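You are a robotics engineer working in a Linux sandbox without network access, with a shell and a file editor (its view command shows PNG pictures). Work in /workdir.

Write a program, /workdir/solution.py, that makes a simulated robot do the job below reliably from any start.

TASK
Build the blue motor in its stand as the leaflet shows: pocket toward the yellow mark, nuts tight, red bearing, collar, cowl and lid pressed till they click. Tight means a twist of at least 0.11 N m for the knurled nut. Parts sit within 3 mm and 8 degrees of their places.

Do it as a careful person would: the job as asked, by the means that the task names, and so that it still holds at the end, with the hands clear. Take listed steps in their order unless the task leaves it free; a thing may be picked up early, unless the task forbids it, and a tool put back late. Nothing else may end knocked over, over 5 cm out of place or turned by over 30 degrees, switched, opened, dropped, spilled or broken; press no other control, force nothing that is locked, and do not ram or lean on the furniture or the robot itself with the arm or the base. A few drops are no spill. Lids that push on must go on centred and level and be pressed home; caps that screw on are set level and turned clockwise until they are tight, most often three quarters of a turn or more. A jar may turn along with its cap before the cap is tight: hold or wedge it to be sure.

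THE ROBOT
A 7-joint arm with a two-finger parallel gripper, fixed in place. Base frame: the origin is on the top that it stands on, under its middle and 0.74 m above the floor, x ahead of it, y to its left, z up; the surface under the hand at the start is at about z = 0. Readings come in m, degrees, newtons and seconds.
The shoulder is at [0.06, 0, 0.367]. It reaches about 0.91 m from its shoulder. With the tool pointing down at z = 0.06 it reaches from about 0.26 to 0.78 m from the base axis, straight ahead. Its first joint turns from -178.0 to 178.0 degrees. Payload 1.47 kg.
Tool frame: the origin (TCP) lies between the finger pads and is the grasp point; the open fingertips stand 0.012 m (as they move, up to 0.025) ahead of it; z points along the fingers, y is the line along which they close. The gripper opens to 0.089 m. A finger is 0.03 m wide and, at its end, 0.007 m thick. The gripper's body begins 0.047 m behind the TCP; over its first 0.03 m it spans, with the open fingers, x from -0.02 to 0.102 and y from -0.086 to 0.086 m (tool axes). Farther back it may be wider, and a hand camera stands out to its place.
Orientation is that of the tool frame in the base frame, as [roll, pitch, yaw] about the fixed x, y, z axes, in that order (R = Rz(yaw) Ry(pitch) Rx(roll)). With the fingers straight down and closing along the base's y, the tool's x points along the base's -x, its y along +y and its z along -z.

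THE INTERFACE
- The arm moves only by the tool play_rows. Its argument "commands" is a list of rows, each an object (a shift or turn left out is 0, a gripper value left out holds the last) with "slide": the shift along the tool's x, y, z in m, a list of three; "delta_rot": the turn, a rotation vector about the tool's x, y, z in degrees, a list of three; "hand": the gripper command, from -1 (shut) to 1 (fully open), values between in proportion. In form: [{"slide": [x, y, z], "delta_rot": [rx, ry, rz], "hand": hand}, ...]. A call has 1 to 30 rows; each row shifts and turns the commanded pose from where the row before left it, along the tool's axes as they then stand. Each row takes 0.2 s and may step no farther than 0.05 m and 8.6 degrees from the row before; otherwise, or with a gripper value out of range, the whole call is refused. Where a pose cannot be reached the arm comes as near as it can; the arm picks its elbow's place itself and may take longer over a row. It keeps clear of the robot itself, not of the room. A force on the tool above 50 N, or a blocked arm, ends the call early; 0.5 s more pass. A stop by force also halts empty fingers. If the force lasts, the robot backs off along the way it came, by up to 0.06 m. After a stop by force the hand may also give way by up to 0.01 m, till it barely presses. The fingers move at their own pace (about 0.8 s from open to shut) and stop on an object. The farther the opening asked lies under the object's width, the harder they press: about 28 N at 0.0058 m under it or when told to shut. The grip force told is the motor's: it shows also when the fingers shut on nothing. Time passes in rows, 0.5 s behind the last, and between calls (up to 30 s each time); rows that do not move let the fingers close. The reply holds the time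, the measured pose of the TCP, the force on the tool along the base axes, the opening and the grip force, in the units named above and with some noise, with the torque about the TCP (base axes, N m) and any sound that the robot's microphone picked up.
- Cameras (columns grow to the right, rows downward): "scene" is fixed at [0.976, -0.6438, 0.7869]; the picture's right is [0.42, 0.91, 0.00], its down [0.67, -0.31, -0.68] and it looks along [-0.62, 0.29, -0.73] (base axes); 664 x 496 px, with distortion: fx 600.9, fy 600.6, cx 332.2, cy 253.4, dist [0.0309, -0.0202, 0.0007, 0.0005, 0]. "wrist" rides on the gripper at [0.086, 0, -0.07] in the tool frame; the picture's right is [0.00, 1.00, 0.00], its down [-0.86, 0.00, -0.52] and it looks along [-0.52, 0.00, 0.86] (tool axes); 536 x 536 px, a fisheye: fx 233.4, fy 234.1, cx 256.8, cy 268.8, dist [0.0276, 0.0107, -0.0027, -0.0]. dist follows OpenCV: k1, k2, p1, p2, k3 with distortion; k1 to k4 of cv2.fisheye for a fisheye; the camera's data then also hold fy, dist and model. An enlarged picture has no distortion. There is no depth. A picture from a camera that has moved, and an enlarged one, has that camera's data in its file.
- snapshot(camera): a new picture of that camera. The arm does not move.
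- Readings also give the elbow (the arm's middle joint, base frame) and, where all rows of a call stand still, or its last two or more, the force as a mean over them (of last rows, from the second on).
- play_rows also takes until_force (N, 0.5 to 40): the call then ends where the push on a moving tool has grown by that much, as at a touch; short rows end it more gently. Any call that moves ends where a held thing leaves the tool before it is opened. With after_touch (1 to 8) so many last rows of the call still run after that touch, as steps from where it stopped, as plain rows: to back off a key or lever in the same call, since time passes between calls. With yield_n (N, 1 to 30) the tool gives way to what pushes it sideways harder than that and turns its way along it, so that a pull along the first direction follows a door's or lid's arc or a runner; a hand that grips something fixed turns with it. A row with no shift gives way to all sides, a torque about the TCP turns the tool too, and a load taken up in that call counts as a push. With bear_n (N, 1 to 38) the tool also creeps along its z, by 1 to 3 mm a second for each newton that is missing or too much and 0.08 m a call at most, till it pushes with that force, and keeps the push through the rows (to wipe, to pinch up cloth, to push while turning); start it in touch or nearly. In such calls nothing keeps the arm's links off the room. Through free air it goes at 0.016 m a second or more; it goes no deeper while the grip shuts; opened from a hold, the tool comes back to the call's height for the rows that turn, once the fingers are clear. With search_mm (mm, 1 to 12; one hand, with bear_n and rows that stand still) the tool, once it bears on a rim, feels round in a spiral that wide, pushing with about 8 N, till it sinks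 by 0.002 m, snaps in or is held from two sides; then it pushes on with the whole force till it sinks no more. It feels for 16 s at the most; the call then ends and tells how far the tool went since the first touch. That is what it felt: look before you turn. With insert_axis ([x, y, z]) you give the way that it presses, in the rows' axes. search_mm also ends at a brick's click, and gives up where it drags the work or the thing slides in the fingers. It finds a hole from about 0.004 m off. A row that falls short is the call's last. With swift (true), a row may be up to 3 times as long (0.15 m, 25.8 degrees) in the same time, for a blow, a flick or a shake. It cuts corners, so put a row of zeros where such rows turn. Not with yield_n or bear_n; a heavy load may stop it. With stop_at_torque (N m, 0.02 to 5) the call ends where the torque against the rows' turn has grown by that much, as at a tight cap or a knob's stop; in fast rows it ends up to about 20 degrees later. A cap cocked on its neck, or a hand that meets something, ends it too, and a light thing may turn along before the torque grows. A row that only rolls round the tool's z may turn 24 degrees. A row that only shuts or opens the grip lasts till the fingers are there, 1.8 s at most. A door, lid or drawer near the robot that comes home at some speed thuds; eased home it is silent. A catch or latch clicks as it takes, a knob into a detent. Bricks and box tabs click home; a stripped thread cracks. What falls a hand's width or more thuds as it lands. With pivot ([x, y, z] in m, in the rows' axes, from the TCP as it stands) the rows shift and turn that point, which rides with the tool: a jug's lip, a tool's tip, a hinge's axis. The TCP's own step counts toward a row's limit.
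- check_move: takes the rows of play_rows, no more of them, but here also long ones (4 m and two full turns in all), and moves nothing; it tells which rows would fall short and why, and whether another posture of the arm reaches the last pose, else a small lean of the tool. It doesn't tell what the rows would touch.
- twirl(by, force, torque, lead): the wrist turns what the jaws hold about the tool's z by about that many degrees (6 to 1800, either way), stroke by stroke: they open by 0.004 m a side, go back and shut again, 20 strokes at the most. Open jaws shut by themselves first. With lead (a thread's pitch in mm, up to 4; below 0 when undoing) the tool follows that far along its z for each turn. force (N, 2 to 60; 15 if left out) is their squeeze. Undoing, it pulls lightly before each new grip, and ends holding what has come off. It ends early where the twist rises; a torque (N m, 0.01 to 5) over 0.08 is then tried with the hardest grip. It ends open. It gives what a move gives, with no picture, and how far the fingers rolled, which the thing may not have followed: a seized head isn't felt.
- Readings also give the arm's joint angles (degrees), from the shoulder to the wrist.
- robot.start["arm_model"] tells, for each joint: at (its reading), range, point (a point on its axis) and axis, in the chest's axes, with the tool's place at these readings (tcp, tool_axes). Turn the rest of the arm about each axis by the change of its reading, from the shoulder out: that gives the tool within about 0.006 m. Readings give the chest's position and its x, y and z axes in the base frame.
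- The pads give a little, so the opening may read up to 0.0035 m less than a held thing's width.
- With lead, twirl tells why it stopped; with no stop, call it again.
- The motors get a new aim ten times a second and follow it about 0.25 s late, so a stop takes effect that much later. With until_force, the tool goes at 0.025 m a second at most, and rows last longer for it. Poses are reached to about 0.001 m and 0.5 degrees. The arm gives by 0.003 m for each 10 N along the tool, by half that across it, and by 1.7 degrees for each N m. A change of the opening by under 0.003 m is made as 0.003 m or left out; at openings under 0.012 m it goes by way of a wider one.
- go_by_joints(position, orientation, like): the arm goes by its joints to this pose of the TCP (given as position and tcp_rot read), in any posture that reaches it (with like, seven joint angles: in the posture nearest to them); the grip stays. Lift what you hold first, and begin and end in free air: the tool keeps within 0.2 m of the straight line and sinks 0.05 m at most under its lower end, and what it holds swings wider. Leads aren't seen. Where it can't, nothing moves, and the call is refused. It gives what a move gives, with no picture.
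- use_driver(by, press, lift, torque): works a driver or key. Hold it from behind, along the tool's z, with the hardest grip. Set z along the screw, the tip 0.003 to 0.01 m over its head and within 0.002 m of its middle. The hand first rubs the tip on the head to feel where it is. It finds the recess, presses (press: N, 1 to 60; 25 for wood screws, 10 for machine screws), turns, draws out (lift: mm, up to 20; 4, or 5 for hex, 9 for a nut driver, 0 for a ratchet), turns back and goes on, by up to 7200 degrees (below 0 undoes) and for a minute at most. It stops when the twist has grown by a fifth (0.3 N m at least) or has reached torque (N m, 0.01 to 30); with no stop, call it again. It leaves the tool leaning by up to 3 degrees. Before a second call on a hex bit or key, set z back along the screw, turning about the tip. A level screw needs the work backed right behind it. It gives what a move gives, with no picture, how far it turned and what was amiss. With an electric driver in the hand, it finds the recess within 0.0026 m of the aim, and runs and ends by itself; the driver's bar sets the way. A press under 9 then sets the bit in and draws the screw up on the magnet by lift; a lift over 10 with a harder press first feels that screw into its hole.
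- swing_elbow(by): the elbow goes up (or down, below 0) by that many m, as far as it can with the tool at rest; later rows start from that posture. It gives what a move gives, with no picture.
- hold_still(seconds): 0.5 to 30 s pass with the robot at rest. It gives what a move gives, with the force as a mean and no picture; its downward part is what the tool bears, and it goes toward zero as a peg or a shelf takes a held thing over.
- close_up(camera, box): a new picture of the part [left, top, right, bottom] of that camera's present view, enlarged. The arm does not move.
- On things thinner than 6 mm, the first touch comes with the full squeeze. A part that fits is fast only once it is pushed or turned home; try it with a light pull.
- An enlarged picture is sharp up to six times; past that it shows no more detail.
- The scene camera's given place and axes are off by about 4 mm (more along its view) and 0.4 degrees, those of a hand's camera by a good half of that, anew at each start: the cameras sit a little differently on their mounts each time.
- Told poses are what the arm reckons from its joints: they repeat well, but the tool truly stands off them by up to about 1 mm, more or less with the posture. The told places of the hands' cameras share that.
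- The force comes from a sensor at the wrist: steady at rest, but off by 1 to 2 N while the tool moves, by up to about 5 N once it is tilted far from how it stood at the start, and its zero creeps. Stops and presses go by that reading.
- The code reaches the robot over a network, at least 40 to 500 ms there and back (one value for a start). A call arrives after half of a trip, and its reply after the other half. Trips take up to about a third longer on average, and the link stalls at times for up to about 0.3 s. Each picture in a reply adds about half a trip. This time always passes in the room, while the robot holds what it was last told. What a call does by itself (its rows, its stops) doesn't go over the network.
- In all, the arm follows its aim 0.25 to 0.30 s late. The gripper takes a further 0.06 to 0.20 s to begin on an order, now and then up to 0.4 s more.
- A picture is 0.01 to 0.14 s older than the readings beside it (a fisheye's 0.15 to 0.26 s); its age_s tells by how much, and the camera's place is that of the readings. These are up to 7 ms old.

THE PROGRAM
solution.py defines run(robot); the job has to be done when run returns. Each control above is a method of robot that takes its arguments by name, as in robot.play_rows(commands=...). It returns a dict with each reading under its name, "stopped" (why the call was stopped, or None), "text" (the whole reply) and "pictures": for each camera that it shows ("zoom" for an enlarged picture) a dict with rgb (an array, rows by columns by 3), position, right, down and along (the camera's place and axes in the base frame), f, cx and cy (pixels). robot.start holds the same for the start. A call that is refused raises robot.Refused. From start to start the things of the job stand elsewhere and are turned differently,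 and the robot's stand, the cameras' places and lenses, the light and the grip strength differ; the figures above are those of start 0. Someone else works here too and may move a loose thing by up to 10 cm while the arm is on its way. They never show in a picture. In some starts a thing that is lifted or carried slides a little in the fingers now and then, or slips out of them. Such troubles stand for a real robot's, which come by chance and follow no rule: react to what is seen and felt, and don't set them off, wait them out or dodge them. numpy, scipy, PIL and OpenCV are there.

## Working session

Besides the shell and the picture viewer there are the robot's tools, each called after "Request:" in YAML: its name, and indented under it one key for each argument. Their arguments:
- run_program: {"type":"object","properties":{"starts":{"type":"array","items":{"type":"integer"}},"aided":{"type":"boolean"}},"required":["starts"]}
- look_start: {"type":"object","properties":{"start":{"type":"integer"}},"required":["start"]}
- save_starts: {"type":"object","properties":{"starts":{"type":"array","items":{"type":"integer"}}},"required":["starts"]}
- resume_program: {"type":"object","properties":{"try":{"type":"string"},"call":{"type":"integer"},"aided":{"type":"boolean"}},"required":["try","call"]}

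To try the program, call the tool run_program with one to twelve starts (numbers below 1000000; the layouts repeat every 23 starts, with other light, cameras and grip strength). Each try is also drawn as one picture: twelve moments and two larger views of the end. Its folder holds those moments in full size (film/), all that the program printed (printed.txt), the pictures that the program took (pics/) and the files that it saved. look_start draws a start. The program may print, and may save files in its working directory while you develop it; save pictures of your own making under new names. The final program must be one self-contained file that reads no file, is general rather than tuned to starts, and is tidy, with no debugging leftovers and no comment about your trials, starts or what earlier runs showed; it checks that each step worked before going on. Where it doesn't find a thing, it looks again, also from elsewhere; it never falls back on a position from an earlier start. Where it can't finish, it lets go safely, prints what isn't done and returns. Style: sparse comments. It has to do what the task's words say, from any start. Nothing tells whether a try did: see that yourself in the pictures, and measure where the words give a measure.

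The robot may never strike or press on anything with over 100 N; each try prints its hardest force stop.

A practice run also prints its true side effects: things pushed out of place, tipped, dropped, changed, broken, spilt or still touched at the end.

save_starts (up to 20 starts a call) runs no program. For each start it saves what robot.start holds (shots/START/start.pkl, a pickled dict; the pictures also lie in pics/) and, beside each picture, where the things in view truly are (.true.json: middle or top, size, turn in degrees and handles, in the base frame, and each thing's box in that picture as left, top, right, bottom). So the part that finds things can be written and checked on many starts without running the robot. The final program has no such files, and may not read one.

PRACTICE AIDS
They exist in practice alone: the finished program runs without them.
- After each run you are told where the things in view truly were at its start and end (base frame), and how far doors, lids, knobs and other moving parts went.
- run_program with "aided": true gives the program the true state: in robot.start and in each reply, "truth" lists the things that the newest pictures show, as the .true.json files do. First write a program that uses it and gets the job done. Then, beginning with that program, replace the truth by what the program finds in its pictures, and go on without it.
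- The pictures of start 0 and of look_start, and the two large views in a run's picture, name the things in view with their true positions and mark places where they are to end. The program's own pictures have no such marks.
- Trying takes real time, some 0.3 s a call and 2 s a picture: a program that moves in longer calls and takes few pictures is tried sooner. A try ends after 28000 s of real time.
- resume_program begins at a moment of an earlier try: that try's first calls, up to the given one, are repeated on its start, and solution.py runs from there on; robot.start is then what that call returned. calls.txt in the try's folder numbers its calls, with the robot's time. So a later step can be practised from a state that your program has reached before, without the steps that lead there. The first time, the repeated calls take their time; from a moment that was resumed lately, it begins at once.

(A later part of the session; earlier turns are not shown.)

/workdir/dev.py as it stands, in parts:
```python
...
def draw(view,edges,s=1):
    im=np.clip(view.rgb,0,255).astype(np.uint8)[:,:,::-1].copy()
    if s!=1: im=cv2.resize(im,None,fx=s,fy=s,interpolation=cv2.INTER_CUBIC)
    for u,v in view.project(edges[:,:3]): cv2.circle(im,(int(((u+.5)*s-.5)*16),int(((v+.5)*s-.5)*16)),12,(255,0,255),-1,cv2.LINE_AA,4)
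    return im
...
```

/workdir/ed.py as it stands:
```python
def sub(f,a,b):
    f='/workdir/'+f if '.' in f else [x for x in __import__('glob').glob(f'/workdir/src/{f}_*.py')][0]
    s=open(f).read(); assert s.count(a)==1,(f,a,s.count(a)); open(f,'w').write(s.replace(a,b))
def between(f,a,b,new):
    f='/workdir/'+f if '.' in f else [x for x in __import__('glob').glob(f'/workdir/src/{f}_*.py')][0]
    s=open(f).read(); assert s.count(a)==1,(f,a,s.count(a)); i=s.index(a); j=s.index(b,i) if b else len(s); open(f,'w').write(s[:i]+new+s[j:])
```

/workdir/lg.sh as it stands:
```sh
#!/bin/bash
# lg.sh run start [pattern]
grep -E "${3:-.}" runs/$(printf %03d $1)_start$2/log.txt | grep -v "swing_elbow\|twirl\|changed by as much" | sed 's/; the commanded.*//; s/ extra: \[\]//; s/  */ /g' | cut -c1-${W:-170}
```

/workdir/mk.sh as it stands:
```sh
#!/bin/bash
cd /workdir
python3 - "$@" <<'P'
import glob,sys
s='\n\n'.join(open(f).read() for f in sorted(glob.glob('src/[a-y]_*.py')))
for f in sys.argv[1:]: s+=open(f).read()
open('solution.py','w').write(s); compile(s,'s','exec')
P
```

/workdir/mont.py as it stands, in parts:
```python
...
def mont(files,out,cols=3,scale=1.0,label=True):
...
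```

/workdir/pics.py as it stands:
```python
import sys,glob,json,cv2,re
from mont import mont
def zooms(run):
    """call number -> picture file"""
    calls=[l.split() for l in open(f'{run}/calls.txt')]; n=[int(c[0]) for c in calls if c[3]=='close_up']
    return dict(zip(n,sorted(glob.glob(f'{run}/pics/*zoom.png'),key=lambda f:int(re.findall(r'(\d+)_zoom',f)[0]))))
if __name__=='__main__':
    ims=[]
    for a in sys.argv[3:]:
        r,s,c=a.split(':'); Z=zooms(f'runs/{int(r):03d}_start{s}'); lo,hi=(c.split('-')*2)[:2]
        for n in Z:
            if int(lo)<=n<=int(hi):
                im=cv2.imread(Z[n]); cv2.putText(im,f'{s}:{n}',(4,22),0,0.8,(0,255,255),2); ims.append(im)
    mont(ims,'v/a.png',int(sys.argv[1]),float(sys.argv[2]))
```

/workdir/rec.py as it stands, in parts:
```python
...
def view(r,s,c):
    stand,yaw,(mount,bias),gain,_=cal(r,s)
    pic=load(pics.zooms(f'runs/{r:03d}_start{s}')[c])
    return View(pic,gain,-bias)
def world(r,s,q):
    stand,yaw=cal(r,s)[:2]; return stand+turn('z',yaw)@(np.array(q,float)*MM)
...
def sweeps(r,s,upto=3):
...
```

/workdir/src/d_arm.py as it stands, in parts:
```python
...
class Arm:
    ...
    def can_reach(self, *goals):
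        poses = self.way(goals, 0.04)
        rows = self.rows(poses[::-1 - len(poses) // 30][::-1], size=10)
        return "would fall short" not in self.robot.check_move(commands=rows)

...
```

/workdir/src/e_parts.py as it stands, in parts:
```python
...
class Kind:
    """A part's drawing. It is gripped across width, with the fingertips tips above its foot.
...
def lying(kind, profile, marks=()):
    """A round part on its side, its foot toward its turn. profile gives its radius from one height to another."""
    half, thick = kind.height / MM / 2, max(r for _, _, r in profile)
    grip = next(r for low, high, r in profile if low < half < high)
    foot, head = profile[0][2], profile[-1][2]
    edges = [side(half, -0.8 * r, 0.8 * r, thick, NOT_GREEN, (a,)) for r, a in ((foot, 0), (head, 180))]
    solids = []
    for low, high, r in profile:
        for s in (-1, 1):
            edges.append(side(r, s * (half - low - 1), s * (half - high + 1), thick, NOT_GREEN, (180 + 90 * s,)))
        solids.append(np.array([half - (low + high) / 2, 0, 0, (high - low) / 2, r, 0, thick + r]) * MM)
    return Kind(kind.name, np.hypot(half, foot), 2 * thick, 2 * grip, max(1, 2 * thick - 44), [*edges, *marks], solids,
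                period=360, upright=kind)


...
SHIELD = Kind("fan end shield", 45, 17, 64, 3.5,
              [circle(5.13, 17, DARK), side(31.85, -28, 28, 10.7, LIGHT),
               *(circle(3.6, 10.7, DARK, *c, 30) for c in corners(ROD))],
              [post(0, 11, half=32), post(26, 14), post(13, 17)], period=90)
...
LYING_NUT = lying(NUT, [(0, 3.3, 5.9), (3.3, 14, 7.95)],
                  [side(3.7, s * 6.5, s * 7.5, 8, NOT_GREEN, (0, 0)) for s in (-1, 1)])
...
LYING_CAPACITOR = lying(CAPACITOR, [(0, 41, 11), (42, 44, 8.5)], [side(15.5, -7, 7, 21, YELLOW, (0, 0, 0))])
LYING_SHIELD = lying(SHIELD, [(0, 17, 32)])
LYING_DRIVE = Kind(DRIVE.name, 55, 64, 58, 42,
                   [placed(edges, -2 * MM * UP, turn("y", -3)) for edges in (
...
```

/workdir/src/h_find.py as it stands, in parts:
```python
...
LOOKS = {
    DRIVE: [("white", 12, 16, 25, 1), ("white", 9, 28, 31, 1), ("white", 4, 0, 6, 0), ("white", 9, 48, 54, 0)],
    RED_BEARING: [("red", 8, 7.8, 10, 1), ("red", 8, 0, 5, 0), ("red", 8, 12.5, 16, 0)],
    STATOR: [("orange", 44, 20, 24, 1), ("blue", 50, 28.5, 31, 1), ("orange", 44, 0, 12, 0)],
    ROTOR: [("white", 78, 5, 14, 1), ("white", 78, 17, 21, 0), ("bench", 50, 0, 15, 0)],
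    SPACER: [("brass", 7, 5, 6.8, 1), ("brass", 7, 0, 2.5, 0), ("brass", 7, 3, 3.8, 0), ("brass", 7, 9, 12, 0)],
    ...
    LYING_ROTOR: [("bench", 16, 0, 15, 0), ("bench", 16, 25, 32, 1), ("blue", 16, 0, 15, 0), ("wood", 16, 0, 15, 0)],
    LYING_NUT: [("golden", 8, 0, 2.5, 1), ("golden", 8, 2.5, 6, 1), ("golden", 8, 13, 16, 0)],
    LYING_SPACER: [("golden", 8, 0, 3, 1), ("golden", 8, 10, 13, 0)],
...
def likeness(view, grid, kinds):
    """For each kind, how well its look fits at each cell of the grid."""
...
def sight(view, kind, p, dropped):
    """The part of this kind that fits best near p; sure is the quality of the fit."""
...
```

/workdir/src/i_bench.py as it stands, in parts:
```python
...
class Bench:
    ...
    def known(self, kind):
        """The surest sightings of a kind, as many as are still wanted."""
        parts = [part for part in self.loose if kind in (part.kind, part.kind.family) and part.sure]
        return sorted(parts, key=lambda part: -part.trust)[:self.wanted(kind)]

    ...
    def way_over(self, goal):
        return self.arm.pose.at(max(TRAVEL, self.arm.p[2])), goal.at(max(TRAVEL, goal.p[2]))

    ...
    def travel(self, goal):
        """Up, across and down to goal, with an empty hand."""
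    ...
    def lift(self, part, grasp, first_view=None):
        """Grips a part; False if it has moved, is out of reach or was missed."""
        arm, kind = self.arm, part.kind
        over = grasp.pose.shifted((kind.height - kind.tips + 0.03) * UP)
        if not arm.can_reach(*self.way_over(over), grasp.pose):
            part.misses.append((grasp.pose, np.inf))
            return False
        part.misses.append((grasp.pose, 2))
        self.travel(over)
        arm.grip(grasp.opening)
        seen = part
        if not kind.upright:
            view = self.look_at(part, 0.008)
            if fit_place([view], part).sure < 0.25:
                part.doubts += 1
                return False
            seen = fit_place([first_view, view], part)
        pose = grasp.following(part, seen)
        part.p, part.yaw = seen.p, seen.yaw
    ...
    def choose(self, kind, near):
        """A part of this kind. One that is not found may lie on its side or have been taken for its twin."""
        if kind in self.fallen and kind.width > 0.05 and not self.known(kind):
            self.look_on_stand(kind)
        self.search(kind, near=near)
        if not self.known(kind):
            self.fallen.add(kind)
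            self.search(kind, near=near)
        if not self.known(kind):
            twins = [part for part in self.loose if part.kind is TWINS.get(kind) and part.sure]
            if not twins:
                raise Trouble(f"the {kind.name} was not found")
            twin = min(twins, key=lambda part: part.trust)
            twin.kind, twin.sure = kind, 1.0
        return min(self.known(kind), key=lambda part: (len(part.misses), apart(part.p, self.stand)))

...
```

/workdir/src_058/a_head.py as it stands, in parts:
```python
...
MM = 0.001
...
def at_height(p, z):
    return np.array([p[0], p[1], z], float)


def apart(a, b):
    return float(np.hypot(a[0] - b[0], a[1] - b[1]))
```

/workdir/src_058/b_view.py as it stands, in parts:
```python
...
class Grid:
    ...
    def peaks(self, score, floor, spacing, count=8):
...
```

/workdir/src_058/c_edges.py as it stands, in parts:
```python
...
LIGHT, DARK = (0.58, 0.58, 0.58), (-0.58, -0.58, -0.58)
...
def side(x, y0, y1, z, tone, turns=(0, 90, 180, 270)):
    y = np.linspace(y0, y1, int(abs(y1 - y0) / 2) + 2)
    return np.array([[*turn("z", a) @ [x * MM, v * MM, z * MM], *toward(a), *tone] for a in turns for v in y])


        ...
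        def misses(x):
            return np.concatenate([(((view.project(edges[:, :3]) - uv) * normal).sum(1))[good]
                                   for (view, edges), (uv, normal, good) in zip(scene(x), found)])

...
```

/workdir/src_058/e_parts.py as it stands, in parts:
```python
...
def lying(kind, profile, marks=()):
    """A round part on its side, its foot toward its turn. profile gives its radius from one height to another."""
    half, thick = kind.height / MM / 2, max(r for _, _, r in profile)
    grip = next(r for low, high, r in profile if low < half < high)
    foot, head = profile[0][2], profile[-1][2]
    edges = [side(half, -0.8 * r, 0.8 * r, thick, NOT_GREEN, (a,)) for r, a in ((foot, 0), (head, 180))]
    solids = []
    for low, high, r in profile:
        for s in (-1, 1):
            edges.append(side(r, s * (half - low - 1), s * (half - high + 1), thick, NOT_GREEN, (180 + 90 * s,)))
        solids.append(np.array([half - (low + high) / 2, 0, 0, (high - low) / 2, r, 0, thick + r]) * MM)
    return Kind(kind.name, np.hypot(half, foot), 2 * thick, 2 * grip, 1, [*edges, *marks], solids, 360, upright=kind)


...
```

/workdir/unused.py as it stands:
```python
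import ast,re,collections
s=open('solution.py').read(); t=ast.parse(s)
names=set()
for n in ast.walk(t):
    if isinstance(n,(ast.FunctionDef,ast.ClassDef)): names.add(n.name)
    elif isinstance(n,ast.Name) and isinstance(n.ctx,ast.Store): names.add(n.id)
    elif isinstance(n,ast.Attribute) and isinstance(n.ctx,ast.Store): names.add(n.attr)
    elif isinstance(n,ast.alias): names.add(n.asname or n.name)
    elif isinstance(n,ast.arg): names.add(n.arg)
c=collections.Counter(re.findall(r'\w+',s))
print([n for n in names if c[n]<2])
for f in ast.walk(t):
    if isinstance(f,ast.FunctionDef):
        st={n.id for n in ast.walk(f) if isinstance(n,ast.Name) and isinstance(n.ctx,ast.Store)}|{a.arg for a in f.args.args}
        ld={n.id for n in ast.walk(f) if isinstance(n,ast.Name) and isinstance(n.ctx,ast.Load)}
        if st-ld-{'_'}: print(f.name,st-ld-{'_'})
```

```bash
cd /workdir && for s in 702 703 704 705; do echo == $s; W=165 ./lg.sh 59 $s "TROUBLE|after|on stand|no flip|drive|\*|set_down" | grep -v "in hand\|survey" | awk '/lift drive/{f=1} f' | head -17; done; W=150 ./lg.sh 59 700 "TROUBLE|after|on stand|measure|\*|set_down" | awk '/\[260\]/{f=1} f' | head -5
```

```text
== 702
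[223] lift drive end shield [ -75.5 -124.6 0. ] cost 0.6 tilt 0 roll 38 w 79.5 [ 0.6 -0. 73.9] 
[230] TROUBLE Slipped('test') drive end shield [-47.3 7.9 155.2]
[240] after TRUE [-135. -3.7 31. ] z[-0.003, 0.064] tilt93 yaw-167.0
[245] measure drive end shield LYING 13 [-134.5 -4.5 0. ] 0.90 TRUE [-135. -3.7 31. ] z[-0.003, 0.064] tilt93 yaw-167.0 extra: [('knurl', 0.77, [196.0, -184.0]), ('r
[262] lift drive end shield [-134.5 -4.5 0. ] cost 0.9 tilt 60 roll -57 w 57.8 [-51.6 0. 40.6] 
[277] set_down [-149.8 104.9 0. ]
[282] measure drive end shield [-150.2 104.3 0. ] 1.00 TRUE [-149.9 104.5 40. ] z[0.0, 0.079] tilt0 yaw31.0 extra: [('knurl', 0.77, [196.0, -184.0]), ('rotor', 0.31,
[294] lift drive end shield [-150.2 104.4 0. ] cost 0.1 tilt 0 roll -6 w 79.5 [-0.2 -0. 72.8] 
[301] TROUBLE Slipped('test') drive end shield [ -2.7 -10.3 144.9]
[311] after TRUE [-0.7 -7.9 83. ] z[0.04, 0.126] tilt6 yaw42.0
[314] on stand drive end shield [(array([-0.7, -3.8, 40. ]), 1.0, (np.float64(-4.925969038123601), np.float64(-4.18142952939202)))] TRUE [-0.7 -7.9 83. ] z[0.04, 0.1
[319] measure drive end shield LEAN 6 [-0.5 -4.1 40. ] 1.00 TRUE [-0.7 -7.9 83. ] z[0.04, 0.126] tilt6 yaw42.0 extra: [('knurl', 0.77, [196.0, -184.0]), ('rotor', 0.
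[328] lift drive end shield [-0.9 -4.1 40. ] cost 0.4 tilt 0 roll 24 w 80.9 [-0.4 -0. 73.2] 
[335] set_down [-150.3 105. 0. ]
[340] measure drive end shield [-150.9 103. 0. ] 1.00 TRUE [-149.9 103.1 40. ] z[0.0, 0.079] tilt0 yaw62.0 extra: [('knurl', 0.77, [196.0, -184.0]), ('rotor', 0.31, 
[350] lift drive end shield [-150.9 103. 0. ] cost 0.4 tilt 0 roll 24 w 79.5 [-0.2 0. 72.9] 
[365] locate drive end shield [ 0.3 0.2 40. ] yaw -0.2 q 1.00 TRUE [ 1.4 -0.1 80. ] z[0.04, 0.119] tilt0 yaw45.0
== 703
[312] lift drive end shield [-292.2 -146.7 0. ] cost 0.4 tilt 0 roll 26 w 79.6 [-1.2 -0. 73.5] 
[322] TROUBLE Slipped('test') drive end shield [-50.8 2.8 154. ]
[332] after TRUE [-133.1 -23.7 40. ] z[0.0, 0.08] tilt77 yaw-117.0
[335] on stand drive end shield [] TRUE [-133.1 -23.7 40. ] z[0.0, 0.08] tilt77 yaw-117.0
[377] measure drive end shield LYING 333 [-123.6 -26.9 0. ] 0.39 TRUE [-133.1 -23.7 40. ] z[0.0, 0.08] tilt77 yaw-117.0 extra: [('rotor', 0.37, [-48.0, -22.0]), ('ro
[384] lift drive end shield [-123.6 -26.9 0. ] cost 0.2 tilt 0 roll 11 w 57.3 [-0.2 0. 63. ] 
[391] set_down [ 166. -180.6 0. ]
[396] measure MISS drive end shield LYING 338 [ 166. -180.6 0. ] 0.00 TRUE [ 150.7 -171.2 31. ] z[-0.003, 0.064] tilt93 yaw-117.0 extra: [('rotor', 0.37, [-48.0, -22
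[401] measure drive end shield LYING 333 [ 153.1 -171.6 0. ] 0.70 TRUE [ 150.7 -171.2 31. ] z[-0.003, 0.064] tilt93 yaw-117.0 extra: [('rotor', 0.37, [-48.0, -22.0])
[412] lift drive end shield [ 153.1 -171.6 0. ] cost 0.1 tilt 60 roll 5 w 57.7 [-52.3 -0. 40.6] 
[427] set_down [-225.8 -180.4 0. ]
[432] measure drive end shield [-225.7 -180.3 0. ] 1.00 TRUE [-225.4 -180.6 40. ] z[0.0, 0.079] tilt0 yaw-150.0 extra: [('rotor', 0.37, [-48.0, -22.0]), ('rotor', 0.
[441] lift drive end shield [-225.8 -180.2 0. ] cost 0.7 tilt 0 roll -40 w 79.6 [-0.3 -0. 72.9] 
[450] TROUBLE Slipped('test') drive end shield [ -9.2 -4.6 144.5]
[460] after TRUE [-11.1 -5. 86. ] z[0.046, 0.125] tilt0 yaw-92.0
[465] measure MISS drive end shield LYING 242 [ 204.4 -207.7 0. ] 0.00 TRUE [-11.1 -5. 86. ] z[0.046, 0.125] tilt0 yaw-92.0 extra: [('rotor', 0.37, [-48.0, -22.0]), 
[468] on stand drive end shield [(array([-11.3, -4.6, 43. ]), 1.0, ())] TRUE [-11.1 -5. 86. ] z[0.046, 0.125] tilt0 yaw-92.0
== 704
[234] lift drive end shield [-122.4 -6.5 0. ] cost 0.4 tilt 0 roll 23 w 79.5 [-1. -0. 72.3] 
[243] TROUBLE Slipped('test') drive end shield [-54.5 8.8 156.5]
[254] after TRUE [-149.8 -8.1 31. ] z[-0.003, 0.064] tilt93 yaw-87.0
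[260] measure drive end shield LYING 3 [-148.9 -6.7 0. ] 0.91 TRUE [-149.8 -8.1 31. ] z[-0.003, 0.064] tilt93 yaw-87.0
[270] lift drive end shield [-148.9 -6.7 0. ] cost 0.5 tilt 0 roll 31 w 57.3 [ 0.4 -0. 63.7] 
[280] set_down [ 149.3 -180.6 0. ]
[285] measure drive end shield LYING 2 [ 148.9 -180.3 0. ] 1.00 TRUE [ 147.5 -180.6 31. ] z[-0.003, 0.064] tilt93 yaw-88.0
[299] lift drive end shield [ 148.9 -180.3 0. ] cost 0.5 tilt 60 roll 32 w 57.6 [-51.8 0. 41.2] 
[310] * play_rows {} out of reach, approached as far as the arm can: row 4 (row 4: the arm is stretched; short by 0.002 m and 6.0 degrees)
[310] TROUBLE Blocked('the arm was stopped: out of reach') drive end shield [ 121.6 -182.2 34.5]
[311] * check_move {} would fall short: row 2, 3, 4, 5, 6 (row 2: the arm is stretched; short by 0.013 m and 7.0 degrees; another posture of the arm reaches the last
[312] * check_move {} would fall short: row 2, 3, 4, 5, 6 (row 2: the arm is stretched; short by 0.014 m and 7.0 degrees; another posture of the arm reaches the last
[319] set_down [-150.5 -74.2 0. ]
[319] after TRUE [ 147.5 -180.6 31. ] z[-0.003, 0.064] tilt93 yaw-88.0
[326] measure drive end shield [-150. -74.2 0. ] 1.00 TRUE [-149.7 -74.1 40. ] z[0.0, 0.079] tilt0 yaw-100.0 extra: [('drive', 0.47, [-104.0, -181.0])]
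[336] lift drive end shield [-150.1 -74.3 0. ] cost 0.3 tilt 0 roll -16 w 79.5 [-0.3 0. 73.6] 
[346] TROUBLE Slipped('test') drive end shield [ 9.3 -5.7 144.3]
== 705
[177] lift drive end shield [-278. -164.5 0. ] cost 0.6 tilt 0 roll 37 w 79.6 [ 0.1 -0. 73.6] 
[185] TROUBLE Slipped('test') drive end shield [ 50.5 13.6 154.8]
[195] after TRUE [ 97.6 -16.6 43. ] z[0.0, 0.086] tilt5 yaw-47.0
[200] measure drive end shield [ 93.6 -17.2 0. ] 0.71 TRUE [ 97.6 -16.6 43. ] z[0.0, 0.086] tilt5 yaw-47.0
[212] lift drive end shield [ 93.5 -17.4 0. ] cost 0.4 tilt 0 roll 25 w 79.6 [-0.2 0. 73.1] 
[218] TROUBLE Slipped('test') drive end shield [-11. 3.2 144.4]
[228] after TRUE [-6.4 0.3 83. ] z[0.04, 0.126] tilt6 yaw-92.0
[231] on stand drive end shield [(array([-3.7, 0.8, 40. ]), 1.0, (np.float64(-0.5643391035218501), np.float64(6.865290602910049)))] TRUE [-6.4 0.3 83. ] z[0.04, 0.12
[236] measure drive end shield [-11.3 0.4 40. ] 1.00 TRUE [-6.4 0.3 83. ] z[0.04, 0.126] tilt6 yaw-92.0
[248] lift drive end shield [-11.3 0.3 40. ] cost 0.3 tilt 0 roll -16 w 80.8 [-0.7 0. 73.6] 
[261] locate drive end shield [ 0.4 0.5 40. ] yaw 0.1 q 1.00 TRUE [ 0.6 1.3 80. ] z[0.04, 0.119] tilt0 yaw-90.0
[261] DONE drive end shield t 422 shaft 
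[260] set_down [ 224.5 -149.9 0. ]
[269] measure fan end shield UPTURNED [ 223.4 -151.9 0. ] 1.00 TRUE [ 223.7 -151.9 9. ] z[0.0, 0.017] tilt180 yaw-137.0
[286] * play_rows {} stopped in row 3: the held thing left the tool
[286] TROUBLE Slipped('a part slipped out of the fingers') fan end shield [ 255.3 -152.6 44.3]
[301] after TRUE [ 228.7 -149.8 9. ] z[0.0, 0.017] tilt180 yaw-138.0
```

```bash
cd /workdir && W=175 ./lg.sh 59 704 "TROUBLE|after|on stand|drive|\*|set_down" | awk '/\[346\]/{f=1} f' | head -12;  W=165 ./lg.sh 59 700 "TROUBLE|after|on stand|measure|lift|\*|set_down" | awk '/\[286\]/{f=1} f' | head -14
```

```text
[346] TROUBLE Slipped('test') drive end shield [ 9.3 -5.7 144.3]
[356] after TRUE [ 9.2 -5.9 86. ] z[0.046, 0.125] tilt0 yaw-88.0
[397] measure MISS drive end shield LYING 183 [ 5.7 -67.7 6. ] 0.00 TRUE [ 9.2 -5.9 86. ] z[0.046, 0.125] tilt0 yaw-88.0
[484] measure MISS drive end shield LEAN 5 [-104.8 -174.8 0. ] 0.47 TRUE [ 9.2 -5.9 86. ] z[0.046, 0.125] tilt0 yaw-88.0
[489] measure MISS drive end shield LEAN 5 [-104.8 -175.1 0. ] 0.53 TRUE [ 9.2 -5.9 86. ] z[0.046, 0.125] tilt0 yaw-88.0
[494] measure MISS drive end shield LEAN 5 [-104.7 -175.1 0. ] 0.52 TRUE [ 9.2 -5.9 86. ] z[0.046, 0.125] tilt0 yaw-88.0
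[541] measure MISS drive end shield LYING 1 [ 408.1 -188.4 0. ] 0.00 TRUE [ 9.2 -5.9 86. ] z[0.046, 0.125] tilt0 yaw-88.0
[624] measure MISS drive end shield LEAN 5 [-105. -174.8 0. ] 0.48 TRUE [ 9.2 -5.9 86. ] z[0.046, 0.125] tilt0 yaw-88.0
[629] measure MISS drive end shield LEAN 5 [-105.2 -175.1 0. ] 0.53 TRUE [ 9.2 -5.9 86. ] z[0.046, 0.125] tilt0 yaw-88.0
[634] measure MISS drive end shield LEAN 5 [-104.5 -174.9 0. ] 0.56 TRUE [ 9.2 -5.9 86. ] z[0.046, 0.125] tilt0 yaw-88.0
[639] measure MISS drive end shield LEAN 4 [-104.9 -175.1 0. ] 0.51 TRUE [ 9.2 -5.9 86. ] z[0.046, 0.125] tilt0 yaw-88.0
[727] measure MISS drive end shield LEAN 4 [-104.9 -175.2 0. ] 0.49 TRUE [ 9.2 -5.9 86. ] z[0.046, 0.125] tilt0 yaw-88.0
[286] * play_rows {} stopped in row 3: the held thing left the tool
[286] TROUBLE Slipped('a part slipped out of the fingers') fan end shield [ 255.3 -152.6 44.3]
[301] after TRUE [ 228.7 -149.8 9. ] z[0.0, 0.017] tilt180 yaw-138.0
[306] measure fan end shield UPTURNED [ 228.8 -148.9 0. ] 0.82 TRUE [ 228.7 -149.8 9. ] z[0.0, 0.017] tilt180 yaw-138.0
[323] lift fan end shield [ 228.8 -148.9 0. ] cost 2.1 tilt 60 roll -79 w 63.9 [-15.5 -0. 19.8] 
[328] TROUBLE Slipped('a part slipped out of the fingers') fan end shield [242.1 -78. 27.1]
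[330] * play_rows {} stopped in row 1: the held thing left the tool
[341] after TRUE [237.9 -34.5 9. ] z[0.0, 0.017] tilt180 yaw-109.0
[346] measure fan end shield UPTURNED [238.4 -34.6 0. ] 0.83 TRUE [237.9 -34.5 9. ] z[0.0, 0.017] tilt180 yaw-109.0
[360] lift fan end shield [238.4 -34.6 0. ] cost 6.5 tilt 52 roll 31 w 63.9 [-15.9 -0. 20.7] 
[369] set_down [ 225. -150.5 0. ]
[370] * check_move {} would fall short: row 3, 4, 5, 6, 7, 8, 9, 10, 11, 12, 13, 14, 15 (row 3: the arm is stretched; short by 0.002 m and 4.0 degrees; another postu
[370] lift FAIL fan end shield [ 225. -150.5 0. ] cost 7.6 tilt -30 roll -90 w 72.4 None infTRUE [237.9 -34.5 9. ] z[0.0, 0.017] tilt180 yaw-109.0
[377] measure MISS fan end shield LYING 30 [ 225. -150.5 0. ] 0.00 TRUE [ 224.4 -149.8 32. ] z[0.0, 0.064] tilt90 yaw-60.0
```

```bash
cd /workdir && cat > t62.py <<'P'
from rec import *
K=Kind(SHIELD.name,33,64,64,20,[side(5.5,-30,30,64,LIGHT,(0,)),side(-2.2,-30,30,64,DARK,(0,)),side(32,-5,2,64,LIGHT,(90,)),side(32,-2,5,64,LIGHT,(270,))],[np.array([0,0,0,8.5,32,0,64])*MM],period=360,upright=SHIELD)
LOOKS[K]=[("white",64,0,3,1),("white",64,8,28,0.15),("white",64,36,42,0)]
c=world(59,700,[224.4,-149.8,0]); v=view(59,700,375); p=sight(v,K,c,True); print(p.sure,(p.p-c)*1000,p.yaw); ims=[draw(v,p.edges)]
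for k,(v,g) in enumerate(sweeps(59,700,16)):
    if k>5 and np.linalg.norm(g.xy-c[:2],axis=-1).min()<0.002:
        P=g.peaks(likeness(v,g,[K])[K],0.12,0.023,10); print([(round(s,2),round(apart(xy,c)*1000),round(sight(v,K,at_height(xy,0),True).sure,2)) for s,xy in P])
mont(ims,'v/a.png',1,1)
P
python3 t62.py
```

```text
0.7297297297297297 [-1.329 -1.606  0.   ] 29.724943206949188
[(1.0, 5, 0.77), (1.0, 139, 0.28), (1.0, 129, 0.3), (1.0, 155, 0.27), (0.93, 21, 0.55), (0.85, 24, 0.54), (0.71, 172, 0.11), (0.61, 151, 0.46), (0.61, 183, 0.18), (0.58, 161, 0.47)]
[(1.0, 135, 0.28), (1.0, 147, 0.28), (1.0, 163, 0.28), (1.0, 4, 0.78), (0.82, 20, 0.55), (0.75, 26, 0.45), (0.71, 234, 0.22), (0.66, 100, 0.18), (0.61, 242, 0.36), (0.6, 211, 0.43)]
[(1.0, 191, 0.35), (0.99, 7, 0.74), (0.93, 218, 0.27), (0.92, 353, 0.0), (0.9, 135, 0.16), (0.78, 207, 0.39), (0.76, 195, 0.47), (0.74, 211, 0.47), (0.72, 214, 0.28), (0.64, 18, 0.58)]
[(1.0, 158, 0.27), (1.0, 155, 0.22), (1.0, 176, 0.12), (0.99, 7, 0.15), (0.61, 19, 0.09), (0.32, 238, 0.45), (0.27, 230, 0.46), (0.18, 248, 0.46), (0.13, 261, 0.41)]
```

View /workdir/v/a.png

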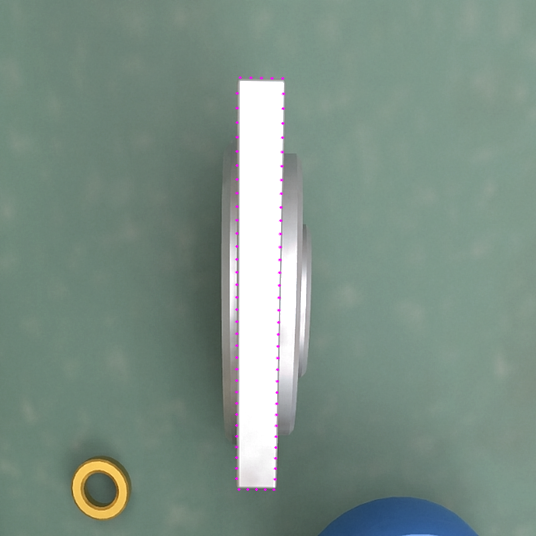

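```bash
cd /workdir && PYTHONPATH=. python3 - <<'P'
from ed import *
sub('e','''    return Kind(kind.name, np.hypot(half, foot), 2 * thick, 2 * grip, max(1, 2 * thick - 44), [*edges, *marks], solids,
                period=360, upright=kind)''','''    return Kind(kind.name, np.hypot(half, foot), 2 * thick, 2 * grip, 1, [*edges, *marks], solids, 360, upright=kind)''')
sub('e','''LYING_SHIELD = lying(SHIELD, [(0, 17, 32)])
''','''LYING_SHIELD = Kind(SHIELD.name, 33, 64, 64, 20,
                    [side(5.2, -30, 30, 64, LIGHT, (0,)), side(-1.9, -30, 30, 64, DARK, (0,)),
                     side(31.8, -2, 2, 64, LIGHT, (90, 270))],
                    [np.array([0, 0, 0, 8.5, 32, 0, 64]) * MM], period=360, upright=SHIELD)
''')
sub('h','''    LYING_NUT: [''','''    LYING_SHIELD: [("white", 64, 0, 3, 1), ("white", 64, 24, 31, 0.09), ("white", 64, 8, 42, 0)],
    LYING_NUT: [''')
sub('i','''        if not arm.can_reach(*self.way_over(over), grasp.pose):
            part.misses.append((grasp.pose, np.inf))
            return False
        part.misses.append((grasp.pose, 2))
        self.travel(over)
''','''        part.misses.append((grasp.pose, np.inf))
        if not arm.can_reach(*self.way_over(over), grasp.pose):
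            return False
        self.travel(over)
        part.misses[-1] = (grasp.pose, 2)
''')
sub('i','if kind in self.fallen and kind.width > 0.05 and not self.known(kind):','if kind in self.fallen and kind.width > 0.05 and all(part.trust < 0.6 for part in self.known(kind)):')
P
cat > t62.py <<'P'
from rec import *
K=LYING_SHIELD
c=world(59,700,[224.4,-149.8,0]); v=view(59,700,375); p=sight(v,K,c,True); print(p.sure,(p.p-c)*1000,p.yaw)
for k,(v,g) in enumerate(sweeps(59,700,16)):
    if k>5 and np.linalg.norm(g.xy-c[:2],axis=-1).min()<0.002:
        P=g.peaks(likeness(v,g,[K])[K],0.12,0.023,10); print([(round(s,2),round(apart(xy,c)*1000),round(sight(v,K,at_height(xy,0),True).sure,2)) for s,xy in P])
P
python3 t62.py
```

```text
1.0 [ 1.205 -0.157  0.   ] 209.6901856490272
[(0.91, 28, 0.64), (0.91, 28, 0.64), (0.9, 1, 0.9), (0.82, 132, 0.26), (0.82, 152, 0.29), (0.7, 172, 0.18), (0.53, 183, 0.28), (0.52, 151, 0.12), (0.52, 183, 0.18), (0.5, 161, 0.47)]
[(0.91, 2, 1.0), (0.87, 24, 0.75), (0.86, 28, 0.74), (0.83, 139, 0.28), (0.82, 160, 0.35), (0.69, 234, 0.25), (0.64, 110, 0.29), (0.52, 242, 0.42), (0.52, 92, 0.11), (0.52, 211, 0.44)]
[(0.86, 350, 0.14), (0.86, 369, 0.1), (0.85, 199, 0.12), (0.76, 210, 0.5), (0.72, 26, 0.14), (0.72, 199, 0.5), (0.72, 2, 0.68), (0.7, 183, 0.4), (0.69, 203, 0.47), (0.68, 222, 0.12)]
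[(0.82, 7, 0.21), (0.82, 150, 0.46), (0.82, 172, 0.51), (0.66, 167, 0.29), (0.64, 19, 0.11), (0.38, 235, 0.47), (0.31, 246, 0.12), (0.23, 227, 0.32), (0.21, 258, 0.0), (0.15, 250, 0.49)]
```

```bash
cd /workdir && cp -r src src_060 && ./mk.sh trace.py; awk 'length>120' src/*.py; python3 unused.py
```

```text
['__post_init__', '__getattr__']
init {'JOB'}
```

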